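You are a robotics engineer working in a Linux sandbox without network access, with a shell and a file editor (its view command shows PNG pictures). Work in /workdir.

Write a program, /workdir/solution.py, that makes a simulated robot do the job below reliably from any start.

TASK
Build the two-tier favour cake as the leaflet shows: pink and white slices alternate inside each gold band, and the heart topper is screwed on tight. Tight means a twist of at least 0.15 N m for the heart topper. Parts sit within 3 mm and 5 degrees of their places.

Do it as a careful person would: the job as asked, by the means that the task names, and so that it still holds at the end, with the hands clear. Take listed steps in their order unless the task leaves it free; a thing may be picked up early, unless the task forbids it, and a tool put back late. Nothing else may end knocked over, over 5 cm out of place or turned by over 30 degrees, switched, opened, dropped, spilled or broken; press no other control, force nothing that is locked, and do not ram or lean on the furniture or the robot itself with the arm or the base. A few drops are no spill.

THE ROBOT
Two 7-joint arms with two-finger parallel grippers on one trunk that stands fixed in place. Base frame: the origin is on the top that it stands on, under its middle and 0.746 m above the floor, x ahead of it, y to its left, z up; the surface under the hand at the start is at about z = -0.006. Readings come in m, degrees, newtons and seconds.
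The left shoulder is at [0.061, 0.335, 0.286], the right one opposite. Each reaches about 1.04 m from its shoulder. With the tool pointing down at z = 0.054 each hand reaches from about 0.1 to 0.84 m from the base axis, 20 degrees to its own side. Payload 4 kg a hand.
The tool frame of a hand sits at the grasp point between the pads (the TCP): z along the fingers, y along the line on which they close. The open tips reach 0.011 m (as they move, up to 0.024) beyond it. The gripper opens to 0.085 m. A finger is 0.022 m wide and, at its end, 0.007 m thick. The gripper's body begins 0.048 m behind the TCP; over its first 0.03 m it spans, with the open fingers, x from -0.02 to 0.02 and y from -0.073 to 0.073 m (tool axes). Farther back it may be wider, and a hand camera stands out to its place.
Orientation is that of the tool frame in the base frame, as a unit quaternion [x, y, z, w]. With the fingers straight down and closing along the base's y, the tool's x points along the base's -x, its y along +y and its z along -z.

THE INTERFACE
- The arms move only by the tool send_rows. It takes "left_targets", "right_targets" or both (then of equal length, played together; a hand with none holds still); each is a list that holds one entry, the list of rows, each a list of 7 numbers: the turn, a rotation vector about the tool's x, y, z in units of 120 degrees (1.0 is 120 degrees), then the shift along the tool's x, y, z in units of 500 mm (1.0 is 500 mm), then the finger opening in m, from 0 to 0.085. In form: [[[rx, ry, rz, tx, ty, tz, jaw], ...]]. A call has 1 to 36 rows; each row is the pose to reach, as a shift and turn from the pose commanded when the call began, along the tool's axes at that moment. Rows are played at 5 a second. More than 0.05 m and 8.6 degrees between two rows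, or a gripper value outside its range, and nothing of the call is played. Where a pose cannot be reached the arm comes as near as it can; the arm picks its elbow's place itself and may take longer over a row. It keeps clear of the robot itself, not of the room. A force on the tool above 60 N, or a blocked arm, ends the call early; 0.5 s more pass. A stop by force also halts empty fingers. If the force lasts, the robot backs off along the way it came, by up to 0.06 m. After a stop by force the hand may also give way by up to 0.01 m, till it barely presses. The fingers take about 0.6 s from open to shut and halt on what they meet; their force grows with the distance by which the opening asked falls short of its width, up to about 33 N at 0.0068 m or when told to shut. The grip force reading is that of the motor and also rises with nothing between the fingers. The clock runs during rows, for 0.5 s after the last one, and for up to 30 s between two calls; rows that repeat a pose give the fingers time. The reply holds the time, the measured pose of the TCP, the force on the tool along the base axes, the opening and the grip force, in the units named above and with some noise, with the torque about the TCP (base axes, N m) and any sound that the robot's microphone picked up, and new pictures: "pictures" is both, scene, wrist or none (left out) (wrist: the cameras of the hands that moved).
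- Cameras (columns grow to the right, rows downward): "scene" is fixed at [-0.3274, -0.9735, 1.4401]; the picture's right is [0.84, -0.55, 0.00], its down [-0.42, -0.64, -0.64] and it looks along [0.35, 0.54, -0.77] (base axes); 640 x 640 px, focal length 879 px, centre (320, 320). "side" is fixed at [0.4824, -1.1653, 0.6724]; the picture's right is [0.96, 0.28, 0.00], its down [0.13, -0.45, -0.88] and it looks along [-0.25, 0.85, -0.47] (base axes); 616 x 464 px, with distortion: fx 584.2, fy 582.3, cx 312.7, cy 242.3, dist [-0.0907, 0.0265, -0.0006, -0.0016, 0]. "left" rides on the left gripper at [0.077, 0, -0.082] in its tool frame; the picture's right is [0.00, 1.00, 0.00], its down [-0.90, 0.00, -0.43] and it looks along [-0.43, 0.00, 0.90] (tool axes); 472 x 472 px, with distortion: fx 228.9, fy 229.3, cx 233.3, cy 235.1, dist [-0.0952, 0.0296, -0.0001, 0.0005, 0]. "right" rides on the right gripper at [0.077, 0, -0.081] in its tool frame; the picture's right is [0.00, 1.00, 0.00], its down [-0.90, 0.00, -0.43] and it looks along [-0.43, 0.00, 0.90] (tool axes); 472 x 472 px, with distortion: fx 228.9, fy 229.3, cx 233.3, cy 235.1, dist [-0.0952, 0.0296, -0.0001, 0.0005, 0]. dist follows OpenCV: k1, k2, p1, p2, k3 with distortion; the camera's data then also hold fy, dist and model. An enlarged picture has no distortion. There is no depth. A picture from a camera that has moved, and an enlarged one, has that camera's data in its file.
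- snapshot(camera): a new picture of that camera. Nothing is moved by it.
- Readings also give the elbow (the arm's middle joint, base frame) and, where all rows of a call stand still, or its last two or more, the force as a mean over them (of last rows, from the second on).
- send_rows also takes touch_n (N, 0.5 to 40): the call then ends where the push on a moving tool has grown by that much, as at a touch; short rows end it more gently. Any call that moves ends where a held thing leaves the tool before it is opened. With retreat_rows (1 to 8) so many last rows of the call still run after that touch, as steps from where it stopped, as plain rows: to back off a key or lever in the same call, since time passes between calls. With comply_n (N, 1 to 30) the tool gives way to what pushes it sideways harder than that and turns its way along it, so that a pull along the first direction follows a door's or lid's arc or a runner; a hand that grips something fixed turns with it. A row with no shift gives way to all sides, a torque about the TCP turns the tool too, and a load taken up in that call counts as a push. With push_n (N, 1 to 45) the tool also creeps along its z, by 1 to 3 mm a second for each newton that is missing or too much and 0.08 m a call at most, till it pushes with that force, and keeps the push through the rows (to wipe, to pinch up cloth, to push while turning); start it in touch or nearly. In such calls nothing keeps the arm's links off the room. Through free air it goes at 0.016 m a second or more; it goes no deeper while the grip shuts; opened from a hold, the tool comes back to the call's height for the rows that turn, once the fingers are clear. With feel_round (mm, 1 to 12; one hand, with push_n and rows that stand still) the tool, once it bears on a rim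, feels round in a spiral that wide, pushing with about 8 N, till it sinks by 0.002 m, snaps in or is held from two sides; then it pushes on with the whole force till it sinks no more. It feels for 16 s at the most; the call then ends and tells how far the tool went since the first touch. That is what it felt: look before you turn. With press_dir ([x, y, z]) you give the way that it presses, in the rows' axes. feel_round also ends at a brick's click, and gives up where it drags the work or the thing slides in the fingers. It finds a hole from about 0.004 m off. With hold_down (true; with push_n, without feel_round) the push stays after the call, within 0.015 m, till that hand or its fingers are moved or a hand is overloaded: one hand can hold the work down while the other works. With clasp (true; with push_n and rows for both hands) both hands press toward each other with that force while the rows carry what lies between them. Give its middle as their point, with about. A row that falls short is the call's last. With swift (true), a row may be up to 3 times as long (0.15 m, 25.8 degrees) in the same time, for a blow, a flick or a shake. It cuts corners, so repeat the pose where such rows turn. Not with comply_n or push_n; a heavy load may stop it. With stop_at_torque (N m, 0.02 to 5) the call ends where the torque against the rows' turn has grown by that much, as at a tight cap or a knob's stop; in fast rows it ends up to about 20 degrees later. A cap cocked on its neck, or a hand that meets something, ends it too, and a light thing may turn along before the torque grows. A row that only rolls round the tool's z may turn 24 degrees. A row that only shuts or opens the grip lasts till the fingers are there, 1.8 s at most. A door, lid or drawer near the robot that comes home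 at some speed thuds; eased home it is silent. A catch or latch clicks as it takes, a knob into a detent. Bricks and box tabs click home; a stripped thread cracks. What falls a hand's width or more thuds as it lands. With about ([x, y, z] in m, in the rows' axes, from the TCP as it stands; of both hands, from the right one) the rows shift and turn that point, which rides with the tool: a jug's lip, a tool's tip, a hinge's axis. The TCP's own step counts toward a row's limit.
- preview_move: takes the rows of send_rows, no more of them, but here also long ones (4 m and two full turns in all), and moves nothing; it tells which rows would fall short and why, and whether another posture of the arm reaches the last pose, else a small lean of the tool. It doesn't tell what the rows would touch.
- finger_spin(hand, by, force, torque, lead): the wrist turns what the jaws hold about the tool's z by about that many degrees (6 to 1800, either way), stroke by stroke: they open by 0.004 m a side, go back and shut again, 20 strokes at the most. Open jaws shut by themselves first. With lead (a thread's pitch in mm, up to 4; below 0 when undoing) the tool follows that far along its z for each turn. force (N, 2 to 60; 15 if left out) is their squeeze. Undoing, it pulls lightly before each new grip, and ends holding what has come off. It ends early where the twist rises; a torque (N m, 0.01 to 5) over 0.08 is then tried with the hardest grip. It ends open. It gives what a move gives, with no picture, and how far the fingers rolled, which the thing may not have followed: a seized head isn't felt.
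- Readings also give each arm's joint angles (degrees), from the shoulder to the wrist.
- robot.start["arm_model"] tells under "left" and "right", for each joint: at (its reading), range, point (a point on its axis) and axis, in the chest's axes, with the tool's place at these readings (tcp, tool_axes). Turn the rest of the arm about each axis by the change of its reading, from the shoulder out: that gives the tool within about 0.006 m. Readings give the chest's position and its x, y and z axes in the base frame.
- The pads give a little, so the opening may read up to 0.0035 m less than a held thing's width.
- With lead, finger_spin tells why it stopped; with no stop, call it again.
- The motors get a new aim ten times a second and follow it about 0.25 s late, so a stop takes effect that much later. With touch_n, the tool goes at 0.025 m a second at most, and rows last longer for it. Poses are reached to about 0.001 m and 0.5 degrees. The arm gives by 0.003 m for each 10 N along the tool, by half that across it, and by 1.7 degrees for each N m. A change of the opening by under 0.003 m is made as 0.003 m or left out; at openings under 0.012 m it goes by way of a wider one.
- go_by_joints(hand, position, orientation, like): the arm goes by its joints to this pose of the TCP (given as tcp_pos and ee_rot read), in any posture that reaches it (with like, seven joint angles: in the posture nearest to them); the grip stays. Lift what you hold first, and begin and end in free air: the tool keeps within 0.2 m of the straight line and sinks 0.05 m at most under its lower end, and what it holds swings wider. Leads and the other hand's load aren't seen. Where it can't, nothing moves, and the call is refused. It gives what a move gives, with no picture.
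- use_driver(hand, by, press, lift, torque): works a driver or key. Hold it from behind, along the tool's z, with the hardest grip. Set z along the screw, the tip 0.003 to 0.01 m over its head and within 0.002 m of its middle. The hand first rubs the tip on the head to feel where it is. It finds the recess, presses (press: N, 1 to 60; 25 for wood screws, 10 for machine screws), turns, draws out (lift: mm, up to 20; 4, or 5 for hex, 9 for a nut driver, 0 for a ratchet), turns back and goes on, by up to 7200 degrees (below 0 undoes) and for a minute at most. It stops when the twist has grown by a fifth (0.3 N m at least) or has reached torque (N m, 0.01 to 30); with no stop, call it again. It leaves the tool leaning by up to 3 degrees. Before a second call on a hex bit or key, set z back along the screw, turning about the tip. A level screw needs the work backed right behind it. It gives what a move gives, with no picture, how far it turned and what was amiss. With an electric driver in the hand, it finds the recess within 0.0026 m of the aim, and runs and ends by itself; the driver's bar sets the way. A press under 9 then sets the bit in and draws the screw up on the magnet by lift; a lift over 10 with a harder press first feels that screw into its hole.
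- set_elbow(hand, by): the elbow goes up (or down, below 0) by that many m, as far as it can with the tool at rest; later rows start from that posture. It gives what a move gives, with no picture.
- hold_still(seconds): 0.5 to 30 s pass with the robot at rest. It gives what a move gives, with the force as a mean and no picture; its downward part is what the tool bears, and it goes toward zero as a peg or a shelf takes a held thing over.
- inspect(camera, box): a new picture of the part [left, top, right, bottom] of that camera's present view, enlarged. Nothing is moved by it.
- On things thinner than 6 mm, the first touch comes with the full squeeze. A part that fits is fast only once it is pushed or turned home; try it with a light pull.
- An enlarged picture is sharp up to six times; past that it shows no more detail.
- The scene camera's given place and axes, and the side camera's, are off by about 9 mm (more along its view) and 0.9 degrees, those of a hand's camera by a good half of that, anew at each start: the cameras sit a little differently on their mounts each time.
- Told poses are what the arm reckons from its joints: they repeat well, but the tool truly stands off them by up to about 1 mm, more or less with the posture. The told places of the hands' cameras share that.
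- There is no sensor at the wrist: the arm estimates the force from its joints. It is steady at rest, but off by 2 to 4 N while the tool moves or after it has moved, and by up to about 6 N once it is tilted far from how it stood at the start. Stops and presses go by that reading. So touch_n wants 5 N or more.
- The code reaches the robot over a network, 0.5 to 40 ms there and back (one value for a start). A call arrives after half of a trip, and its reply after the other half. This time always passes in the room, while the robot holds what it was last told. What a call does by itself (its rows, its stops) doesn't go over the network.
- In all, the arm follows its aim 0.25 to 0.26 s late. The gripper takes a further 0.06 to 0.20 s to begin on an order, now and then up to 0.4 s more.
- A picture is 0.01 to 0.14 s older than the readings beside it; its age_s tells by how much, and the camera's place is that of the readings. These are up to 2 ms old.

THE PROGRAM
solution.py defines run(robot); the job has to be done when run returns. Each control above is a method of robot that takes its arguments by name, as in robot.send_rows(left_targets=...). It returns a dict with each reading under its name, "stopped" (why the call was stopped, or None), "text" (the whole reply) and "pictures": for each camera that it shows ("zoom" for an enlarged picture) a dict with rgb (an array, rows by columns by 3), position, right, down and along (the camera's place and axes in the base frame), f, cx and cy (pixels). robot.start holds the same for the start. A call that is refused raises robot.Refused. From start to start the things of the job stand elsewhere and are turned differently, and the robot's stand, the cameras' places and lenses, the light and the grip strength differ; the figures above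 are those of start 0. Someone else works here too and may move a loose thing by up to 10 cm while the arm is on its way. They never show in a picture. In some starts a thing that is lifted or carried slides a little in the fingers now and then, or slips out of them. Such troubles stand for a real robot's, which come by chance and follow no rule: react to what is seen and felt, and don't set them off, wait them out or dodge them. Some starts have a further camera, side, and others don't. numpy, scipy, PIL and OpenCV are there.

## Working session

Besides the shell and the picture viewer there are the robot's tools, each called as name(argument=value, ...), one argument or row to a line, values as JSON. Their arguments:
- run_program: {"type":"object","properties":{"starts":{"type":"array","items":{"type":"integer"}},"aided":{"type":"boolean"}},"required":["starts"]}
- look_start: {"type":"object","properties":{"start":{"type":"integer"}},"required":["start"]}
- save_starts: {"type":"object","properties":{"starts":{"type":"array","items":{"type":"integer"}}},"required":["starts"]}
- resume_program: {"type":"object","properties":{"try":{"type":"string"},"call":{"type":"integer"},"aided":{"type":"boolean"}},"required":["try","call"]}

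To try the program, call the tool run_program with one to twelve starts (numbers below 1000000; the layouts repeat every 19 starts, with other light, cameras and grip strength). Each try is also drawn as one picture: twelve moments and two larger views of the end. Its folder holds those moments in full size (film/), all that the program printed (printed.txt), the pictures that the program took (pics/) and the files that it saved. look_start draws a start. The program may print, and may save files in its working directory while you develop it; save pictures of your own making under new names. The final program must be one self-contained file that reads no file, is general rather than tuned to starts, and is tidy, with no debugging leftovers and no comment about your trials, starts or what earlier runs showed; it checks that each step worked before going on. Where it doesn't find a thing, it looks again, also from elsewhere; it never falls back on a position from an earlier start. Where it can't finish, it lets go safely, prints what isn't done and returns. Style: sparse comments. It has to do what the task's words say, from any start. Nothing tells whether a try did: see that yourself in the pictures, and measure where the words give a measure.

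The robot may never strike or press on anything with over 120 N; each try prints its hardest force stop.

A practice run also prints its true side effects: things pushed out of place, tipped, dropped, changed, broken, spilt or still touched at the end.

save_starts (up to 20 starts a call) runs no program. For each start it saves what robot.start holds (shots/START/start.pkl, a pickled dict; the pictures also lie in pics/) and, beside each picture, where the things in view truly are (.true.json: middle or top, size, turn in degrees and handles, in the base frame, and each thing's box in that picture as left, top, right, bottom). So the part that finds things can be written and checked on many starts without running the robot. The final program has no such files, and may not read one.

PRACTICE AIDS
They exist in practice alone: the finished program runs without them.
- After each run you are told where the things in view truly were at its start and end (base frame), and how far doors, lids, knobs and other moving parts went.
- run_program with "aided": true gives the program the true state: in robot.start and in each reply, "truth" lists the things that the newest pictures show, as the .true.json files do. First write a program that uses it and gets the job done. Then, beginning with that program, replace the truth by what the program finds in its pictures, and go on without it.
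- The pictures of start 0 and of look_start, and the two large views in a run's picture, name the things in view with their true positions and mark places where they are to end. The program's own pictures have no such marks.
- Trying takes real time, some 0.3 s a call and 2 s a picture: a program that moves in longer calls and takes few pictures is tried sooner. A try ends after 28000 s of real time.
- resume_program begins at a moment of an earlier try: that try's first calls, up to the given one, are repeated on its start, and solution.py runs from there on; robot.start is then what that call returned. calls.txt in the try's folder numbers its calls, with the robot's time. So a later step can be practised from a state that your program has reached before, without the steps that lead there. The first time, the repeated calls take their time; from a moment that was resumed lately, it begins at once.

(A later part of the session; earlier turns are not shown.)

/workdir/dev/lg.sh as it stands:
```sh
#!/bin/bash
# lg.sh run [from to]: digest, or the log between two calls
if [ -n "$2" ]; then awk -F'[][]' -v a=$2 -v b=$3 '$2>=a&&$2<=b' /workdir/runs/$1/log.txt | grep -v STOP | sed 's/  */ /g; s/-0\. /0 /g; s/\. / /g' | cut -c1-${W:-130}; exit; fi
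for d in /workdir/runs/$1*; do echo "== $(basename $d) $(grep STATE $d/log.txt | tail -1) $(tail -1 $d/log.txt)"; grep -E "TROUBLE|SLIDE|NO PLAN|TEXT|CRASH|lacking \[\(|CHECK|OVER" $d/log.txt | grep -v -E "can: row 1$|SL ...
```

run_program(
  starts=[61,62,63,64,65,66,67,68,69,70,71,73],
)

```text
start 61: the program ran to its end; ended at 1841 s after 755 calls; force stops 0; side effects: none; picture: runs/044_start61/film.png
truly, at the start (base frame, m): cake board middle [0.229, -0.106, 0.071], turned -79.0 degrees; long white pillar middle [0.436, -0.45, 0.027], turned -79.0 degrees; large gold band middle [0.436, -0.29, 0.004], turned -77.0 degrees; silver tier plate middle [0.4, 0.007, 0.005], turned -86.0 degrees; short pink pillar middle [0.324, -0.497, 0.012], turned -65.0 degrees; small gold band middle [0.421, -0.297, 0.003], turned -63.0 degrees; large pink cake slice middle [0.136, 0.029, 0.023], turned -76.0 degrees; large white cake slice middle [0.085, 0.218, 0.023], turned -68.0 degrees; large pink cake slice middle [0.125, 0.135, 0.023], turned -82.0 degrees; large white cake slice middle [0.239, 0.05, 0.023], turned -74.0 degrees; large pink cake slice middle [0.212, 0.263, 0.023], turned -60.0 degrees; large white cake slice middle [0.227, 0.165, 0.023], turned -80.0 degrees; large pink cake slice middle [0.345, 0.147, 0.023], turned -81.0 degrees; large white cake slice middle [0.306, 0.257, 0.023], turned -77.0 degrees; small pink cake slice middle [0.196, -0.345, 0.018], turned -77.0 degrees; small white cake slice middle [0.217, -0.251, 0.018], turned -74.0 degrees
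truly, at the end (base frame, m): cake board middle [0.229, -0.106, 0.071], turned -79.0 degrees; long white pillar middle [0.229, -0.106, 0.044], turned -57.0 degrees; large gold band middle [0.229, -0.107, 0.017], turned -91.0 degrees; silver tier plate middle [0.229, -0.106, 0.088], turned -111.0 degrees; short pink pillar middle [0.229, -0.106, 0.118], turned -41.0 degrees; small gold band middle [0.23, -0.105, 0.09], turned -98.0 degrees; large pink cake slice middle [0.24, -0.152, 0.04], turned -166.0 degrees; large white cake slice middle [0.254, -0.067, 0.04], turned -31.0 degrees; large pink cake slice middle [0.219, -0.06, 0.04], turned 14.0 degrees; large white cake slice middle [0.269, -0.131, 0.04], turned -122.0 degrees; large pink cake slice middle [0.275, -0.096, 0.04], turned -76.0 degrees; large white cake slice middle [0.204, -0.147, 0.04], turned 149.0 degrees; large pink cake slice middle [0.183, -0.118, 0.04], turned 104.0 degrees; large white cake slice middle [0.189, -0.082, 0.04], turned 59.0 degrees; small pink cake slice middle [0.223, -0.138, 0.108], turned 168.0 degrees; small white cake slice middle [0.254, -0.13, 0.108], turned -135.0 degrees
Stopped, because no small slice is in sight. Not done: small slice, heart topper.

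start 62: the program ran to its end; ended at 933 s after 545 calls; force stops 0; side effects: none; picture: runs/044_start62/film.png
truly, at the start (base frame, m): cake board middle [0.279, -0.092, 0.069], turned -81.0 degrees; long white pillar middle [0.362, -0.506, 0.026], turned -77.0 degrees; large gold band middle [0.442, -0.294, 0.003], turned -85.0 degrees; silver tier plate middle [0.446, 0.032, 0.004], turned -85.0 degrees; short pink pillar middle [0.238, -0.443, 0.011], turned -69.0 degrees; small gold band middle [0.443, -0.283, 0.002], turned -84.0 degrees; large pink cake slice middle [0.114, -0.033, 0.022], turned -94.0 degrees; large white cake slice middle [0.108, 0.173, 0.022], turned -87.0 degrees; large pink cake slice middle [0.199, 0.135, 0.022], turned -84.0 degrees; large white cake slice middle [0.317, 0.07, 0.022], turned -84.0 degrees; large pink cake slice middle [0.279, 0.271, 0.022], turned -97.0 degrees; large white cake slice middle [0.307, 0.156, 0.022], turned -103.0 degrees; large pink cake slice middle [0.407, 0.143, 0.022], turned -84.0 degrees; large white cake slice middle [0.372, 0.271, 0.022], turned -86.0 degrees; small pink cake slice middle [0.149, -0.267, 0.017], turned -69.0 degrees; small white cake slice middle [0.118, -0.163, 0.017], turned -106.0 degrees
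truly, at the end (base frame, m): cake board middle [0.277, -0.092, 0.069], turned -77.0 degrees; long white pillar middle [0.278, -0.092, 0.043], turned -68.0 degrees; large gold band middle [0.277, -0.093, 0.016], turned -136.0 degrees; silver tier plate middle [0.277, -0.092, 0.087], turned 130.0 degrees; short pink pillar middle [0.277, -0.093, 0.117], turned -31.0 degrees; small gold band middle [0.277, -0.092, 0.089], turned -130.0 degrees; large pink cake slice middle [0.284, -0.139, 0.039], turned -171.0 degrees; large white cake slice middle [0.239, -0.065, 0.039], turned 54.0 degrees; large pink cake slice middle [0.27, -0.047, 0.039], turned 8.0 degrees; large white cake slice middle [0.315, -0.12, 0.039], turned -126.0 degrees; large pink cake slice middle [0.323, -0.086, 0.039], turned -81.0 degrees; large white cake slice middle [0.304, -0.055, 0.039], turned -37.0 degrees; large pink cake slice middle [0.23, -0.099, 0.039], turned 99.0 degrees; large white cake slice middle [0.249, -0.13, 0.039], turned 143.0 degrees; small pink cake slice middle [0.265, -0.121, 0.107], turned 158.0 degrees; small white cake slice middle [0.244, -0.096, 0.107], turned 98.0 degrees

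start 63: the program ran to its end; ended at 943 s after 524 calls; force stops 0; side effects: none; picture: runs/044_start63/film.png
truly, at the start (base frame, m): cake board middle [0.286, 0.047, 0.073], turned -100.0 degrees; long white pillar middle [0.287, -0.355, 0.03], turned -65.0 degrees; large gold band middle [0.379, -0.188, 0.007], turned -100.0 degrees; silver tier plate middle [0.472, 0.103, 0.008], turned -102.0 degrees; short pink pillar middle [0.154, -0.339, 0.015], turned -76.0 degrees; small gold band middle [0.363, -0.204, 0.006], turned -92.0 degrees; large pink cake slice middle [0.22, 0.202, 0.026], turned -102.0 degrees; large white cake slice middle [0.188, 0.419, 0.026], turned -77.0 degrees; large pink cake slice middle [0.263, 0.314, 0.026], turned -100.0 degrees; large white cake slice middle [0.36, 0.186, 0.026], turned -105.0 degrees; large pink cake slice middle [0.385, 0.395, 0.026], turned -67.0 degrees; large white cake slice middle [0.348, 0.274, 0.026], turned -102.0 degrees; large pink cake slice middle [0.448, 0.259, 0.026], turned -109.0 degrees; large white cake slice middle [0.496, 0.348, 0.026], turned -126.0 degrees; small pink cake slice middle [0.185, -0.154, 0.021], turned -101.0 degrees; small white cake slice middle [0.098, 0.037, 0.021], turned -64.0 degrees
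truly, at the end (base frame, m): cake board middle [0.287, 0.048, 0.073], turned -97.0 degrees; long white pillar middle [0.287, 0.048, 0.046], turned -119.0 degrees; large gold band middle [0.288, 0.047, 0.02], turned 12.0 degrees; silver tier plate middle [0.287, 0.047, 0.091], turned 40.0 degrees; short pink pillar middle [0.287, 0.048, 0.12], turned -129.0 degrees; small gold band middle [0.286, 0.048, 0.092], turned 41.0 degrees; large pink cake slice middle [0.335, 0.042, 0.043], turned -97.0 degrees; large white cake slice middle [0.251, 0.018, 0.043], turned 128.0 degrees; large pink cake slice middle [0.294, 0.094, 0.043], turned -7.0 degrees; large white cake slice middle [0.325, 0.076, 0.043], turned -52.0 degrees; large pink cake slice middle [0.242, 0.053, 0.043], turned 83.0 degrees; large white cake slice middle [0.317, 0.01, 0.043], turned -142.0 degrees; large pink cake slice middle [0.283, 0.001, 0.043], turned 173.0 degrees; large white cake slice middle [0.26, 0.083, 0.043], turned 38.0 degrees; small pink cake slice middle [0.266, 0.02, 0.111], turned 143.0 degrees; small white cake slice middle [0.307, 0.074, 0.111], turned -37.0 degrees

start 64: the program ran to its end; ended at 984 s after 557 calls; force stops 0; side effects: none; picture: runs/044_start64/film.png
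truly, at the start (base frame, m): cake board middle [0.258, 0.055, 0.07], turned -100.0 degrees; long white pillar middle [0.333, -0.321, 0.026], turned -60.0 degrees; large gold band middle [0.385, -0.165, 0.003], turned -100.0 degrees; silver tier plate middle [0.453, 0.085, 0.005], turned -102.0 degrees; short pink pillar middle [0.186, -0.347, 0.011], turned -64.0 degrees; small gold band middle [0.392, -0.159, 0.002], turned -106.0 degrees; large pink cake slice middle [0.257, 0.21, 0.022], turned -97.0 degrees; large white cake slice middle [0.166, 0.359, 0.022], turned -79.0 degrees; large pink cake slice middle [0.272, 0.312, 0.022], turned -117.0 degrees; large white cake slice middle [0.342, 0.184, 0.022], turned -100.0 degrees; large pink cake slice middle [0.36, 0.408, 0.022], turned -94.0 degrees; large white cake slice middle [0.362, 0.277, 0.022], turned -99.0 degrees; large pink cake slice middle [0.459, 0.21, 0.022], turned -104.0 degrees; large white cake slice middle [0.459, 0.373, 0.022], turned -69.0 degrees; small pink cake slice middle [0.08, -0.093, 0.017], turned -129.0 degrees; small white cake slice middle [0.119, 0.024, 0.017], turned -107.0 degrees
truly, at the end (base frame, m): cake board middle [0.26, 0.054, 0.07], turned -96.0 degrees; long white pillar middle [0.259, 0.054, 0.043], turned -65.0 degrees; large gold band middle [0.259, 0.054, 0.017], turned -1.0 degrees; silver tier plate middle [0.259, 0.054, 0.088], turned 42.0 degrees; short pink pillar middle [0.26, 0.054, 0.117], turned -117.0 degrees; small gold band middle [0.26, 0.054, 0.089], turned 14.0 degrees; large pink cake slice middle [0.213, 0.058, 0.039], turned 84.0 degrees; large white cake slice middle [0.289, 0.017, 0.039], turned -141.0 degrees; large pink cake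 slice middle [0.255, 0.007, 0.039], turned 174.0 degrees; large white cake slice middle [0.296, 0.083, 0.039], turned -51.0 degrees; large pink cake slice middle [0.264, 0.101, 0.039], turned -6.0 degrees; large white cake slice middle [0.223, 0.024, 0.039], turned 129.0 degrees; large pink cake slice middle [0.306, 0.049, 0.039], turned -96.0 degrees; large white cake slice middle [0.23, 0.089, 0.039], turned 39.0 degrees; small pink cake slice middle [0.24, 0.028, 0.107], turned 144.0 degrees; small white cake slice middle [0.273, 0.024, 0.107], turned -156.0 degrees

start 65: the program ran to its end; ended at 1012 s after 591 calls; force stops 0; side effects: none; picture: runs/044_start65/film.png
truly, at the start (base frame, m): cake board middle [0.273, -0.072, 0.075], turned -83.0 degrees; long white pillar middle [0.396, -0.39, 0.031], turned -94.0 degrees; large gold band middle [0.446, -0.266, 0.008], turned -82.0 degrees; silver tier plate middle [0.437, 0.061, 0.01], turned -82.0 degrees; short pink pillar middle [0.324, -0.422, 0.016], turned -95.0 degrees; small gold band middle [0.449, -0.273, 0.007], turned -74.0 degrees; large pink cake slice middle [0.111, -0.05, 0.027], turned -115.0 degrees; large white cake slice middle [0.134, 0.236, 0.027], turned -68.0 degrees; large pink cake slice middle [0.118, 0.06, 0.027], turned -52.0 degrees; large white cake slice middle [0.253, 0.071, 0.027], turned -78.0 degrees; large pink cake slice middle [0.259, 0.306, 0.027], turned -93.0 degrees; large white cake slice middle [0.266, 0.201, 0.027], turned -78.0 degrees; large pink cake slice middle [0.384, 0.189, 0.027], turned -82.0 degrees; large white cake slice middle [0.371, 0.292, 0.027], turned -95.0 degrees; small pink cake slice middle [0.173,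 -0.235, 0.022], turned -63.0 degrees; small white cake slice middle [0.12, -0.144, 0.022], turned -81.0 degrees
truly, at the end (base frame, m): cake board middle [0.273, -0.07, 0.075], turned -82.0 degrees; long white pillar middle [0.272, -0.07, 0.048], turned -87.0 degrees; large gold band middle [0.272, -0.07, 0.022], turned -105.0 degrees; silver tier plate middle [0.273, -0.071, 0.092], turned 134.0 degrees; short pink pillar middle [0.273, -0.071, 0.122], turned -89.0 degrees; small gold band middle [0.273, -0.071, 0.094], turned -135.0 degrees; large pink cake slice middle [0.279, -0.116, 0.044], turned -173.0 degrees; large white cake slice middle [0.3, -0.034, 0.044], turned -38.0 degrees; large pink cake slice middle [0.266, -0.024, 0.044], turned 7.0 degrees; large white cake slice middle [0.235, -0.041, 0.044], turned 53.0 degrees; large pink cake slice middle [0.319, -0.065, 0.044], turned -83.0 degrees; large white cake slice middle [0.309, -0.099, 0.044], turned -128.0 degrees; large pink cake slice middle [0.226, -0.075, 0.044], turned 97.0 degrees; large white cake slice middle [0.243, -0.107, 0.044], turned 142.0 degrees; small pink cake slice middle [0.306, -0.066, 0.112], turned -83.0 degrees; small white cake slice middle [0.286, -0.041, 0.112], turned -23.0 degrees

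start 66: the program ran to its end; ended at 935 s after 533 calls; force stops 0; side effects: none; picture: runs/044_start66/film.png
truly, at the start (base frame, m): cake board middle [0.26, 0.06, 0.073], turned -95.0 degrees; long white pillar middle [0.357, -0.286, 0.03], turned -109.0 degrees; large gold band middle [0.396, -0.157, 0.007], turned -94.0 degrees; silver tier plate middle [0.439, 0.062, 0.008], turned -94.0 degrees; short pink pillar middle [0.298, -0.341, 0.015], turned -98.0 degrees; small gold band middle [0.383, -0.173, 0.006], turned -101.0 degrees; large pink cake slice middle [0.112, 0.168, 0.026], turned -76.0 degrees; large white cake slice middle [0.177, 0.436, 0.026], turned -69.0 degrees; large pink cake slice middle [0.221, 0.244, 0.026], turned -72.0 degrees; large white cake slice middle [0.426, 0.199, 0.026], turned -106.0 degrees; large pink cake slice middle [0.306, 0.426, 0.026], turned -86.0 degrees; large white cake slice middle [0.291, 0.338, 0.026], turned -88.0 degrees; large pink cake slice middle [0.426, 0.283, 0.026], turned -96.0 degrees; large white cake slice middle [0.395, 0.401, 0.026], turned -101.0 degrees; small pink cake slice middle [0.134, -0.126, 0.021], turned -99.0 degrees; small white cake slice middle [0.106, 0.025, 0.021], turned -67.0 degrees
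truly, at the end (base frame, m): cake board middle [0.262, 0.058, 0.073], turned -95.0 degrees; long white pillar middle [0.262, 0.059, 0.047], turned -112.0 degrees; large gold band middle [0.262, 0.058, 0.02], turned 39.0 degrees; silver tier plate middle [0.261, 0.058, 0.091], turned 53.0 degrees; short pink pillar middle [0.261, 0.059, 0.12], turned -146.0 degrees; small gold band middle [0.261, 0.058, 0.093], turned 23.0 degrees; large pink cake slice middle [0.264, 0.105, 0.043], turned -3.0 degrees; large white cake slice middle [0.227, 0.027, 0.043], turned 132.0 degrees; large pink cake slice middle [0.26, 0.011, 0.043], turned 178.0 degrees; large white cake slice middle [0.296, 0.089, 0.043], turned -47.0 degrees; large pink cake slice middle [0.308, 0.055, 0.043], turned -93.0 degrees; large white cake slice middle [0.294, 0.023, 0.043], turned -138.0 degrees; large pink cake slice middle [0.215, 0.06, 0.043], turned 88.0 degrees; large white cake slice middle [0.231, 0.093, 0.043], turned 42.0 degrees; small pink cake slice middle [0.243, 0.03, 0.111], turned 147.0 degrees; small white cake slice middle [0.28, 0.085, 0.111], turned -33.0 degrees

start 67: the program ran to its end; ended at 945 s after 538 calls; force stops 0; side effects: none; picture: runs/044_start67/film.png
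truly, at the start (base frame, m): cake board middle [0.268, -0.093, 0.073], turned -84.0 degrees; long white pillar middle [0.356, -0.494, 0.03], turned -72.0 degrees; large gold band middle [0.445, -0.276, 0.007], turned -82.0 degrees; silver tier plate middle [0.431, 0.043, 0.008], turned -80.0 degrees; short pink pillar middle [0.294, -0.492, 0.015], turned -92.0 degrees; small gold band middle [0.426, -0.292, 0.006], turned -74.0 degrees; large pink cake slice middle [0.209, 0.054, 0.026], turned -79.0 degrees; large white cake slice middle [0.063, 0.176, 0.026], turned -64.0 degrees; large pink cake slice middle [0.181, 0.16, 0.026], turned -76.0 degrees; large white cake slice middle [0.306, 0.07, 0.026], turned -68.0 degrees; large pink cake slice middle [0.195, 0.271, 0.026], turned -84.0 degrees; large white cake slice middle [0.277, 0.169, 0.026], turned -69.0 degrees; large pink cake slice middle [0.399, 0.164, 0.026], turned -101.0 degrees; large white cake slice middle [0.295, 0.285, 0.026], turned -64.0 degrees; small pink cake slice middle [0.185, -0.31, 0.021], turned -88.0 degrees; small white cake slice middle [0.244, -0.257, 0.021], turned -101.0 degrees
truly, at the end (base frame, m): cake board middle [0.267, -0.092, 0.073], turned -83.0 degrees; long white pillar middle [0.267, -0.092, 0.047], turned -62.0 degrees; large gold band middle [0.268, -0.093, 0.02], turned -103.0 degrees; silver tier plate middle [0.267, -0.092, 0.091], turned -115.0 degrees; short pink pillar middle [0.267, -0.092, 0.121], turned -83.0 degrees; small gold band middle [0.268, -0.092, 0.093], turned -119.0 degrees; large pink cake slice middle [0.275, -0.139, 0.043], turned -171.0 degrees; large white cake slice middle [0.23, -0.066, 0.043], turned 54.0 degrees; large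 pink cake slice middle [0.26, -0.047, 0.043], turned 9.0 degrees; large white cake slice middle [0.306, -0.12, 0.043], turned -126.0 degrees; large pink cake slice middle [0.314, -0.085, 0.043], turned -81.0 degrees; large white cake slice middle [0.24, -0.13, 0.043], turned 144.0 degrees; large pink cake slice middle [0.221, -0.1, 0.043], turned 99.0 degrees; large white cake slice middle [0.295, -0.054, 0.043], turned -36.0 degrees; small pink cake slice middle [0.256, -0.123, 0.111], turned 158.0 degrees; small white cake slice middle [0.289, -0.118, 0.111], turned -141.0 degrees

start 68: the program ran to its end; ended at 970 s after 548 calls; force stops 0; side effects: none; picture: runs/044_start68/film.png
truly, at the start (base frame, m): cake board middle [0.249, -0.087, 0.073], turned -81.0 degrees; long white pillar middle [0.373, -0.437, 0.03], turned -54.0 degrees; large gold band middle [0.408, -0.283, 0.007], turned -85.0 degrees; silver tier plate middle [0.415, 0.032, 0.008], turned -86.0 degrees; short pink pillar middle [0.295, -0.435, 0.015], turned -49.0 degrees; small gold band middle [0.398, -0.289, 0.006], turned -81.0 degrees; large pink cake slice middle [0.132, 0.062, 0.026], turned -81.0 degrees; large white cake slice middle [0.169, 0.254, 0.026], turned -70.0 degrees; large pink cake slice middle [0.188, 0.163, 0.026], turned -81.0 degrees; large white cake slice middle [0.251, 0.068, 0.026], turned -101.0 degrees; large pink cake slice middle [0.269, 0.256, 0.026], turned -76.0 degrees; large white cake slice middle [0.283, 0.169, 0.026], turned -86.0 degrees; large pink cake slice middle [0.393, 0.171, 0.026], turned -96.0 degrees; large white cake slice middle [0.367, 0.285, 0.026], turned -65.0 degrees; small pink cake slice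 middle [0.103, -0.236, 0.021], turned -105.0 degrees; small white cake slice middle [0.18, -0.273, 0.021], turned -78.0 degrees
truly, at the end (base frame, m): cake board middle [0.248, -0.087, 0.073], turned -81.0 degrees; long white pillar middle [0.248, -0.087, 0.047], turned -49.0 degrees; large gold band middle [0.248, -0.087, 0.02], turned -96.0 degrees; silver tier plate middle [0.248, -0.087, 0.091], turned -81.0 degrees; short pink pillar middle [0.248, -0.087, 0.12], turned -16.0 degrees; small gold band middle [0.248, -0.086, 0.093], turned -101.0 degrees; large pink cake slice middle [0.252, -0.133, 0.043], turned -174.0 degrees; large white cake slice middle [0.278, -0.051, 0.043], turned -40.0 degrees; large pink cake slice middle [0.244, -0.041, 0.043], turned 5.0 degrees; large white cake slice middle [0.283, -0.117, 0.043], turned -129.0 degrees; large pink cake slice middle [0.295, -0.083, 0.043], turned -85.0 degrees; large white cake slice middle [0.212, -0.058, 0.043], turned 50.0 degrees; large pink cake slice middle [0.201, -0.091, 0.043], turned 95.0 degrees; large white cake slice middle [0.218, -0.123, 0.043], turned 141.0 degrees; small pink cake slice middle [0.282, -0.084, 0.111], turned -85.0 degrees; small white cake slice middle [0.267, -0.113, 0.111], turned -146.0 degrees

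start 69: the program ran to its end; ended at 912 s after 520 calls; force stops 0; side effects: none; picture: runs/044_start69/film.png
truly, at the start (base frame, m): cake board middle [0.278, -0.06, 0.067], turned -83.0 degrees; long white pillar middle [0.423, -0.381, 0.023], turned -113.0 degrees; large gold band middle [0.437, -0.256, 0.0], turned -83.0 degrees; silver tier plate middle [0.43, 0.071, 0.002], turned -83.0 degrees; short pink pillar middle [0.25, -0.42, 0.008], turned -76.0 degrees; small gold band middle [0.446, -0.233, -0.001], turned -81.0 degrees; large pink cake slice middle [0.115, 0.023, 0.019], turned -90.0 degrees; large white cake slice middle [0.089, 0.143, 0.019], turned -96.0 degrees; large pink cake slice middle [0.186, 0.154, 0.019], turned -99.0 degrees; large white cake slice middle [0.308, 0.09, 0.019], turned -90.0 degrees; large pink cake slice middle [0.188, 0.306, 0.019], turned -81.0 degrees; large white cake slice middle [0.279, 0.212, 0.019], turned -77.0 degrees; large pink cake slice middle [0.379, 0.193, 0.019], turned -87.0 degrees; large white cake slice middle [0.374, 0.314, 0.019], turned -87.0 degrees; small pink cake slice middle [0.144, -0.238, 0.014], turned -102.0 degrees; small white cake slice middle [0.231, -0.225, 0.014], turned -82.0 degrees
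truly, at the end (base frame, m): cake board middle [0.277, -0.06, 0.067], turned -81.0 degrees; long white pillar middle [0.278, -0.06, 0.04], turned -105.0 degrees; large gold band middle [0.277, -0.062, 0.014], turned -119.0 degrees; silver tier plate middle [0.278, -0.061, 0.085], turned 151.0 degrees; short pink pillar middle [0.278, -0.061, 0.114], turned -38.0 degrees; small gold band middle [0.278, -0.062, 0.086], turned -143.0 degrees; large pink cake slice middle [0.271, -0.015, 0.036], turned 8.0 degrees; large white cake slice middle [0.306, -0.024, 0.036], turned -37.0 degrees; large pink cake slice middle [0.231, -0.068, 0.036], turned 98.0 degrees; large white cake slice middle [0.24, -0.032, 0.036], turned 53.0 degrees; large pink cake slice middle [0.324, -0.055, 0.036], turned -82.0 degrees; large white cake slice middle [0.314, -0.089, 0.036], turned -127.0 degrees; large pink cake slice middle [0.283, -0.107, 0.036], turned -172.0 degrees; large white cake slice middle [0.249, -0.098, 0.036], turned 143.0 degrees; small pink cake slice middle [0.312, -0.057, 0.104], turned -83.0 degrees; small white cake slice middle [0.291, -0.031, 0.104], turned -22.0 degrees

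start 70: the program ran to its end; ended at 946 s after 548 calls; force stops 0; side effects: none; picture: runs/044_start70/film.png
truly, at the start (base frame, m): cake board middle [0.242, 0.008, 0.07], turned -86.0 degrees; long white pillar middle [0.439, -0.346, 0.026], turned -83.0 degrees; large gold band middle [0.431, -0.178, 0.003], turned -82.0 degrees; silver tier plate middle [0.421, 0.091, 0.005], turned -84.0 degrees; short pink pillar middle [0.371, -0.374, 0.011], turned -73.0 degrees; small gold band middle [0.425, -0.18, 0.002], turned -70.0 degrees; large pink cake slice middle [0.194, 0.16, 0.022], turned -81.0 degrees; large white cake slice middle [0.084, 0.198, 0.022], turned -102.0 degrees; large pink cake slice middle [0.187, 0.245, 0.022], turned -91.0 degrees; large white cake slice middle [0.284, 0.161, 0.022], turned -82.0 degrees; large pink cake slice middle [0.194, 0.335, 0.022], turned -86.0 degrees; large white cake slice middle [0.282, 0.264, 0.022], turned -88.0 degrees; large pink cake slice middle [0.433, 0.265, 0.022], turned -82.0 degrees; large white cake slice middle [0.344, 0.394, 0.022], turned -54.0 degrees; small pink cake slice middle [0.147, -0.174, 0.017], turned -101.0 degrees; small white cake slice middle [0.213, -0.149, 0.017], turned -76.0 degrees
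truly, at the end (base frame, m): cake board middle [0.242, 0.008, 0.07], turned -84.0 degrees; long white pillar middle [0.242, 0.008, 0.043], turned -149.0 degrees; large gold band middle [0.243, 0.008, 0.017], turned -14.0 degrees; silver tier plate middle [0.242, 0.007, 0.088], turned -122.0 degrees; short pink pillar middle [0.242, 0.009, 0.117], turned -58.0 degrees; small gold band middle [0.241, 0.007, 0.089], turned -26.0 degrees; large pink cake slice middle [0.235, 0.054, 0.039], turned 9.0 degrees; large white cake slice middle [0.271, 0.045, 0.039], turned -36.0 degrees; large pink cake slice middle [0.289, 0.015, 0.039], turned -81.0 degrees; large white cake slice middle [0.214, -0.03, 0.039], turned 144.0 degrees; large pink cake slice middle [0.195, 0.0, 0.039], turned 98.0 degrees; large white cake slice middle [0.281, -0.02, 0.039], turned -127.0 degrees; large pink cake slice middle [0.249, -0.038, 0.039], turned -171.0 degrees; large white cake slice middle [0.204, 0.035, 0.039], turned 54.0 degrees; small pink cake slice middle [0.275, 0.013, 0.107], turned -81.0 degrees; small white cake slice middle [0.262, -0.018, 0.107], turned -142.0 degrees

start 71: the program ran to its end; ended at 1097 s after 634 calls; force stops 0; side effects: none; picture: runs/044_start71/film.png
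truly, at the start (base frame, m): cake board middle [0.289, -0.071, 0.072], turned -83.0 degrees; long white pillar middle [0.3, -0.451, 0.028], turned -52.0 degrees; large gold band middle [0.449, -0.267, 0.005], turned -83.0 degrees; silver tier plate middle [0.461, -0.021, 0.007], turned -78.0 degrees; short pink pillar middle [0.451, -0.445, 0.013], turned -84.0 degrees; small gold band middle [0.429, -0.257, 0.004], turned -100.0 degrees; large pink cake slice middle [0.172, 0.074, 0.025], turned -85.0 degrees; large white cake slice middle [0.118, 0.24, 0.025], turned -72.0 degrees; large pink cake slice middle [0.177, 0.161, 0.025], turned -77.0 degrees; large white cake slice middle [0.331, 0.09, 0.025], turned -61.0 degrees; large pink cake slice middle [0.268, 0.298, 0.025], turned -81.0 degrees; large white cake slice middle [0.272, 0.205, 0.025], turned -97.0 degrees; large pink cake slice middle [0.451, 0.105, 0.025], turned -99.0 degrees; large white cake slice middle [0.39, 0.223, 0.025], turned -108.0 degrees; small pink cake slice middle [0.207, -0.307, 0.02], turned -94.0 degrees; small white cake slice middle [0.148, -0.143, 0.02], turned -64.0 degrees
truly, at the end (base frame, m): cake board middle [0.288, -0.07, 0.072], turned -83.0 degrees; long white pillar middle [0.287, -0.07, 0.045], turned -45.0 degrees; large gold band middle [0.287, -0.07, 0.019], turned -16.0 degrees; silver tier plate middle [0.288, -0.07, 0.09], turned 130.0 degrees; short pink pillar middle [0.288, -0.07, 0.119], turned -77.0 degrees; small gold band middle [0.287, -0.071, 0.091], turned -149.0 degrees; large pink cake slice middle [0.292, -0.116, 0.042], turned -173.0 degrees; large white cake slice middle [0.315, -0.034, 0.042], turned -38.0 degrees; large pink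 cake slice middle [0.281, -0.024, 0.042], turned 7.0 degrees; large white cake slice middle [0.25, -0.041, 0.042], turned 52.0 degrees; large pink cake slice middle [0.24, -0.075, 0.042], turned 96.0 degrees; large white cake slice middle [0.324, -0.099, 0.042], turned -128.0 degrees; large pink cake slice middle [0.333, -0.065, 0.042], turned -83.0 degrees; large white cake slice middle [0.258, -0.107, 0.042], turned 142.0 degrees; small pink cake slice middle [0.321, -0.067, 0.109], turned -84.0 degrees; small white cake slice middle [0.255, -0.074, 0.109], turned 96.0 degrees

start 73: the program ran to its end; ended at 959 s after 539 calls; force stops 0; side effects: none; picture: runs/044_start73/film.png
truly, at the start (base frame, m): cake board middle [0.248, 0.08, 0.068], turned -106.0 degrees; long white pillar middle [0.343, -0.323, 0.025], turned -109.0 degrees; large gold band middle [0.336, -0.155, 0.002], turned -104.0 degrees; silver tier plate middle [0.449, 0.152, 0.003], turned -104.0 degrees; short pink pillar middle [0.119, -0.258, 0.01], turned -76.0 degrees; small gold band middle [0.333, -0.167, 0.001], turned -117.0 degrees; large pink cake slice middle [0.228, 0.257, 0.021], turned -100.0 degrees; large white cake slice middle [0.18, 0.444, 0.021], turned -111.0 degrees; large pink cake slice middle [0.193, 0.351, 0.021], turned -97.0 degrees; large white cake slice middle [0.311, 0.237, 0.021], turned -105.0 degrees; large pink cake slice middle [0.365, 0.43, 0.021], turned -73.0 degrees; large white cake slice middle [0.32, 0.336, 0.021], turned -118.0 degrees; large pink cake slice middle [0.418, 0.286, 0.021], turned -116.0 degrees; large white cake slice middle [0.493, 0.361, 0.021], turned -98.0 degrees; small pink cake slice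 middle [0.079, -0.039, 0.016], turned -119.0 degrees; small white cake slice middle [0.085, 0.051, 0.016], turned -102.0 degrees
truly, at the end (base frame, m): cake board middle [0.249, 0.08, 0.068], turned -103.0 degrees; long white pillar middle [0.248, 0.08, 0.041], turned -121.0 degrees; large gold band middle [0.25, 0.08, 0.015], turned 49.0 degrees; silver tier plate middle [0.249, 0.08, 0.086], turned 42.0 degrees; short pink pillar middle [0.249, 0.081, 0.115], turned -163.0 degrees; small gold band middle [0.249, 0.08, 0.087], turned -179.0 degrees; large pink cake slice middle [0.24, 0.034, 0.038], turned 169.0 degrees; large white cake slice middle [0.275, 0.041, 0.038], turned -146.0 degrees; large pink cake slice middle [0.295, 0.071, 0.038], turned -101.0 degrees; large white cake slice middle [0.288, 0.106, 0.038], turned -56.0 degrees; large pink cake slice middle [0.204, 0.089, 0.038], turned 79.0 degrees; large white cake slice middle [0.223, 0.118, 0.038], turned 34.0 degrees; large pink cake slice middle [0.258, 0.126, 0.038], turned -11.0 degrees; large white cake slice middle [0.211, 0.054, 0.038], turned 124.0 degrees; small pink cake slice middle [0.227, 0.055, 0.106], turned 139.0 degrees; small white cake slice middle [0.217, 0.087, 0.106], turned 78.0 degrees
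```

```bash
cd /workdir/dev; cp -r src src_044; H=24 ./lg.sh 044 | grep -v -E "OVER|CHECK tight"; grep -h -E "OVER [0-9]" ../runs/044*/log.txt | sed -E 's#/-?[0-9.]+/#/#g; s/ m0?/ /g' | cut -c1-150
```

```text
== 044_start61 [517] STATE 517 1 19 [755] real 2111 cpu 552
[155] TROUBLE the pink large slice is not where it was
[454] TROUBLE the right hand did not get there (stopped in row 3 (right hand): the held thing left the tool
[500] TROUBLE the right hand did not get there (stopped in row 5 (right hand): touch
[506] TROUBLE the right hand did not get there (stopped in row 6 (right hand): touch
[517] TROUBLE no small slice is in sight
[533] CHECK stray white small slice [ 593.8 -299.7 11.3] [ -30.8 -113.3 -102. ] 0.22
[546] TROUBLE no small slice is in sight
[575] TROUBLE no small slice is in sight
[604] TROUBLE no small slice is in sight
[634] TROUBLE no small slice is in sight
[664] TROUBLE no small slice is in sight
[694] TROUBLE no small slice is in sight
[723] TROUBLE no small slice is in sight
[752] TROUBLE no small slice is in sight
[752] TROUBLE no small slice is in sight
== 044_start62 [491] STATE 491 0 21 [545] real 1216 cpu 86
== 044_start63 [469] STATE 469 0 21 [524] real 1217 cpu 82
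== 044_start64 [490] STATE 490 0 21 [557] real 1309 cpu 84
== 044_start65 [517] STATE 517 0 21 [591] real 1338 cpu 99
[312] TROUBLE the fingers have no room to set the gold small band down
[316] TROUBLE the fingers have no room to set the gold small band down
[453] CHECK seated white small slice [0.1 0.6 0.1] [-0. 0. 3.5]
[453] CHECK seated white small slice [0.1 0.6 0.1] [-0. 0. 3.5]
[585] CHECK reseated pink small slice
== 044_start66 [473] STATE 473 0 21 [533] real 1213 cpu 76
== 044_start67 [482] STATE 482 0 21 [538] real 1241 cpu 85
== 044_start68 [494] STATE 494 0 21 [548] real 1236 cpu 90
== 044_start69 [466] STATE 466 0 21 [520] real 1187 cpu 85
== 044_start70 [494] STATE 494 0 21 [548] real 1213 cpu 84
[214] TROUBLE the white large slice is not where it was
== 044_start71 [561] STATE 561 0 21 [634] real 1501 cpu 112
[346] TEXT heard: thud
[346] TROUBLE the right hand did not get there (stopped in row 22 (right hand): the held thing left the tool
[351] CHECK stray pink small slice [ 279.7 -276.7 11.9] [-79.4 -35.8 2.2] 0.48
[356] CHECK stray pink small slice [ 280.3 -277.1 11. ] [ 5.4 -104.6 -91.8] 0.84
[356] CHECK stray pink small slice [ 280.3 -277.2 11.1] [ 5.4 -104.6 -91.8] 0.85
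[356] CHECK stray pink small slice [ 278.1 -278.8 12.8] [-72.8 -53.1 -5.4] 0.87
[359] CHECK stray pink small slice [ 259.7 -252.9 11.9] [ 47.6 79. -41. ] 0.68
[364] CHECK stray pink small slice [ 278.3 -278.6 15.3] [-75.4 -51.2 -2.2] 0.64
[364] CHECK stray pink small slice [ 277.1 -280.3 11.5] [-93.5 45.9 89.1] 0.91
[364] CHECK stray pink small slice [ 277.7 -281.1 12. ] [-96.5 46.7 89.4] 0.79
== 044_start73 [485] STATE 485 0 21 [539] real 1173 cpu 82
[309] TROUBLE the gold small band is not where it was
[544] OVER 0.6/0.0 .55 | 0.8/1.0 .77 | 1.3/-0.8 .94 | 1.3/0.0 .94 | 1.3/0.0 .77 | 0.4/-0.5 .91 | 0.1/-0.4 .84 | 1.0/-0.2 .87
[523] OVER 0.3/0.0 .70 | 0.4/0.8 .83 | 2.2/-1.3 .64 | 1.7/0.5 .71 | 0.4/-0.2 .91 | 1.2/-0.2 .83 | 0.5/-0.4 .96 | 0.7/-0.9 .92
[556] OVER 0.8/0.0 .64 | 0.7/0.3 .86 | 1.0/0.3 .78 | 0.9/0.1 .93 | 0.4/0.2 .92 | 0.3/0.4 .89 | 0.1/0.0 .94 | 0.1/-0.1 .93
[570] OVER 0.1/0.0 .76 | 0.2/0.1 .90 | 0.9/0.6 .90 | 1.2/0.1 .96 | 1.0/0.3 .96 | 0.4/0.0 .98 | 2.4/-3.0 .68 | 0.9/-2.1 .88
[590] OVER 0.1/0.0 .76 | 0.1/0.4 .91 | 0.9/0.7 .94 | 1.1/0.1 .97 | 1.1/0.2 .96 | 0.6/-0.1 .90 | 0.9/-0.3 .98 | 1.0/-2.0 .90
[532] OVER 0.4/0.0 .80 | 0.1/0.2 .92 | 0.9/0.1 .97 | 0.6/0.0 .96 | 0.6/-0.3 .81 | 0.5/-0.2 .90 | 1.0/0.0 .95 | 0.8/0.0 .91
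[537] OVER 0.8/0.0 .69 | 0.3/1.0 .88 | 1.0/-0.3 .93 | 0.7/-0.5 .85 | 0.9/0.9 .66 | 1.8/-0.0 .76 | 0.8/-1.0 .91 | 1.0/-0.3 .89
[547] OVER 0.6/0.0 .58 | 0.4/1.5 .75 | 1.9/-2.0 .78 | 1.6/-0.4 .78 | 1.6/-1.6 .74 | 0.3/-1.2 .76 | 0.4/-0.6 .93 | 1.0/-0.0 .86
[519] OVER 0.2/0.0 .74 | 1.2/0.3 .81 | 1.1/-0.4 .98 | 2.0/-1.2 .88 | 1.0/0.0 .62 | 1.0/-0.4 .91 | 0.6/-0.0 .94 | 1.0/-0.2 .98
[547] OVER 0.2/0.0 .70 | 0.9/0.5 .87 | 1.0/-0.4 .88 | 1.4/0.3 .93 | 0.6/-0.5 .96 | 0.4/-0.0 .95 | 0.8/-0.4 .90 | 0.7/-0.3 .94
[633] OVER 0.1/0.0 .58 | 0.4/0.2 .79 | 0.3/-0.4 .88 | 0.9/-0.0 .96 | 0.7/1.7 .84 | 0.6/0.7 .94 | 0.6/1.0 .97 | 0.8/0.6 .98
[538] OVER 0.3/0.0 .64 | 0.4/0.6 .87 | 1.9/-0.1 .93 | 0.7/0.3 .93 | 0.7/0.4 .93 | 0.9/0.0 .85 | 0.1/-0.1 .90 | 0.7/0.1 .98
```

```bash
cd /workdir/dev; W=140 ./lg.sh 044_start61 436 518 | grep -v -E "jaws|place_cake|elbow|TEXT right hand out|measure_cake" | head -70; ls ../runs/044_start61/film; python - <<'E'
import cv2,glob
a=cv2.imread('../runs/044_start61/film.png'); cv2.imwrite('/tmp/m.png',cv2.resize(cv2.imread(sorted(glob.glob('../runs/044_start61/film/*'))[-1])[60:360,150:450],None,fx=2.5,fy=2.5,interpolation=cv2.INTER_CUBIC))
E
```

```text
[438] measure pink small slice at [205.3 -80.8 84.1] d [0.4 0.8 0.1] [0 0 -0.3] m 0.96 s 0.89
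[438] seated pink small slice [ 0.3 -0.9 0.1] [ 0 0 -0.3]
[438] STATE 438 3 18
[439] PLAN white small slice right from [ 269.5 -425.9] to [239.1 -73.2 84 ] 74 facing -22 tilt -18 cost 0.9
[442] measure white small slice at [ 269.5 -425.9 -6.4] d [0 0.1 -0.3] [ 0 0 -0.2] m 0.94 s 0.94
[444] measure white small slice at [ 269.5 -425.9 -6.1] d [0 0 0.3] [0 0 0.1] m 0.90 s 0.87
[445] guarded False err [ 0.2 0.3 -0.1] [-0.6 2.1 1.4]
[448] held white small slice d [-0.5 -1.2 -0.1] [ 0.1 -0.2 0.1] m 0.92 s 0.69 
[450] held white small slice d [ 2.1 -0.4 -0.4] [ 0.7 -0.4 5.3] m 0.88 s 0.72 SLIDE
[452] held white small slice d [-0.1 0.1 0.3] [ 0.1 -0.1 0.1] m 0.92 s 0.72 
[454] guarded True err [ 0.6 0.2 -0.5] [0.4 2.1 0 ]
[454] TROUBLE the right hand did not get there (stopped in row 3 (right hand): the held thing left the tool; the commanded pose is now the m
[470] TEXT left hand out of reach, approached as far as the arm can: row 1
[479] TEXT left hand out of reach, approached as far as the arm can: row 1
[482] TEXT left hand out of reach, approached as far as the arm can: row 1
[486] PLAN pink small slice right from [ 298.8 -251.4] to [264 -98.6 83.9] 14 facing 0 tilt -10 cost 0.7
[489] measure pink small slice at [ 298.9 -251.3 -6.3] d [ 0.1 0.1 -0.1] [0 0 -0.1] m 0.98 s 1.00
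[491] measure pink small slice at [ 298.6 -251.2 -6.2] d [-0.3 0.1 0.1] [0 0 -0.1] m 0.92 s 0.85
[492] guarded False err [-0.3 0 -0.3] [0 1.5 0.3]
[495] held pink small slice d [-0.6 -0.6 0.4] [ 0 -0.1 -0.2] m 0.92 s 0.68 
[497] held pink small slice d [0 0.1 0 ] [ 0 0 -0.1] m 0.90 s 0.68 
[500] guarded True err [ 6.7 1.5 25.1] [-1 1.1 1.5]
[500] TROUBLE the right hand did not get there (stopped in row 5 (right hand): the force on the tool changed by as much as was asked; the co
[503] held pink small slice d [-0.1 0 0.2] [ 0.1 -0.1 0 ] m 0.86 s 0.68 
[506] guarded True err [ 6.1 1.2 22.9] [0.5 1.5 0.7]
[506] TROUBLE the right hand did not get there (stopped in row 6 (right hand): the force on the tool changed by as much as was asked; the co
[509] held pink small slice d [ 0.1 0.1 -0.3] [0 0.1 0.1] m 0.85 s 0.68 
[512] guarded False err [-0.3 0.4 0.4] [0.4 1.1 0.5]
[513] guarded False err [-0.1 0.4 0.3] [-0.3 1.3 0.3]
[517] measure pink small slice at [264.8 -98.4 83.8] d [ 0.7 0 -0.1] [0 0 0.5] m 0.95 s 0.93
[517] seated pink small slice [ 0.7 -0.2 -0.1] [0 0 0.5]
[517] STATE 517 1 19
[517] TROUBLE no small slice is in sight
00_0s.png
01_60s.png
02_142s.png
03_197s.png
04_282s.png
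05_406s.png
06_638s.png
07_878s.png
08_1092s.png
09_1282s.png
10_1580s.png
11_1841s.png
```

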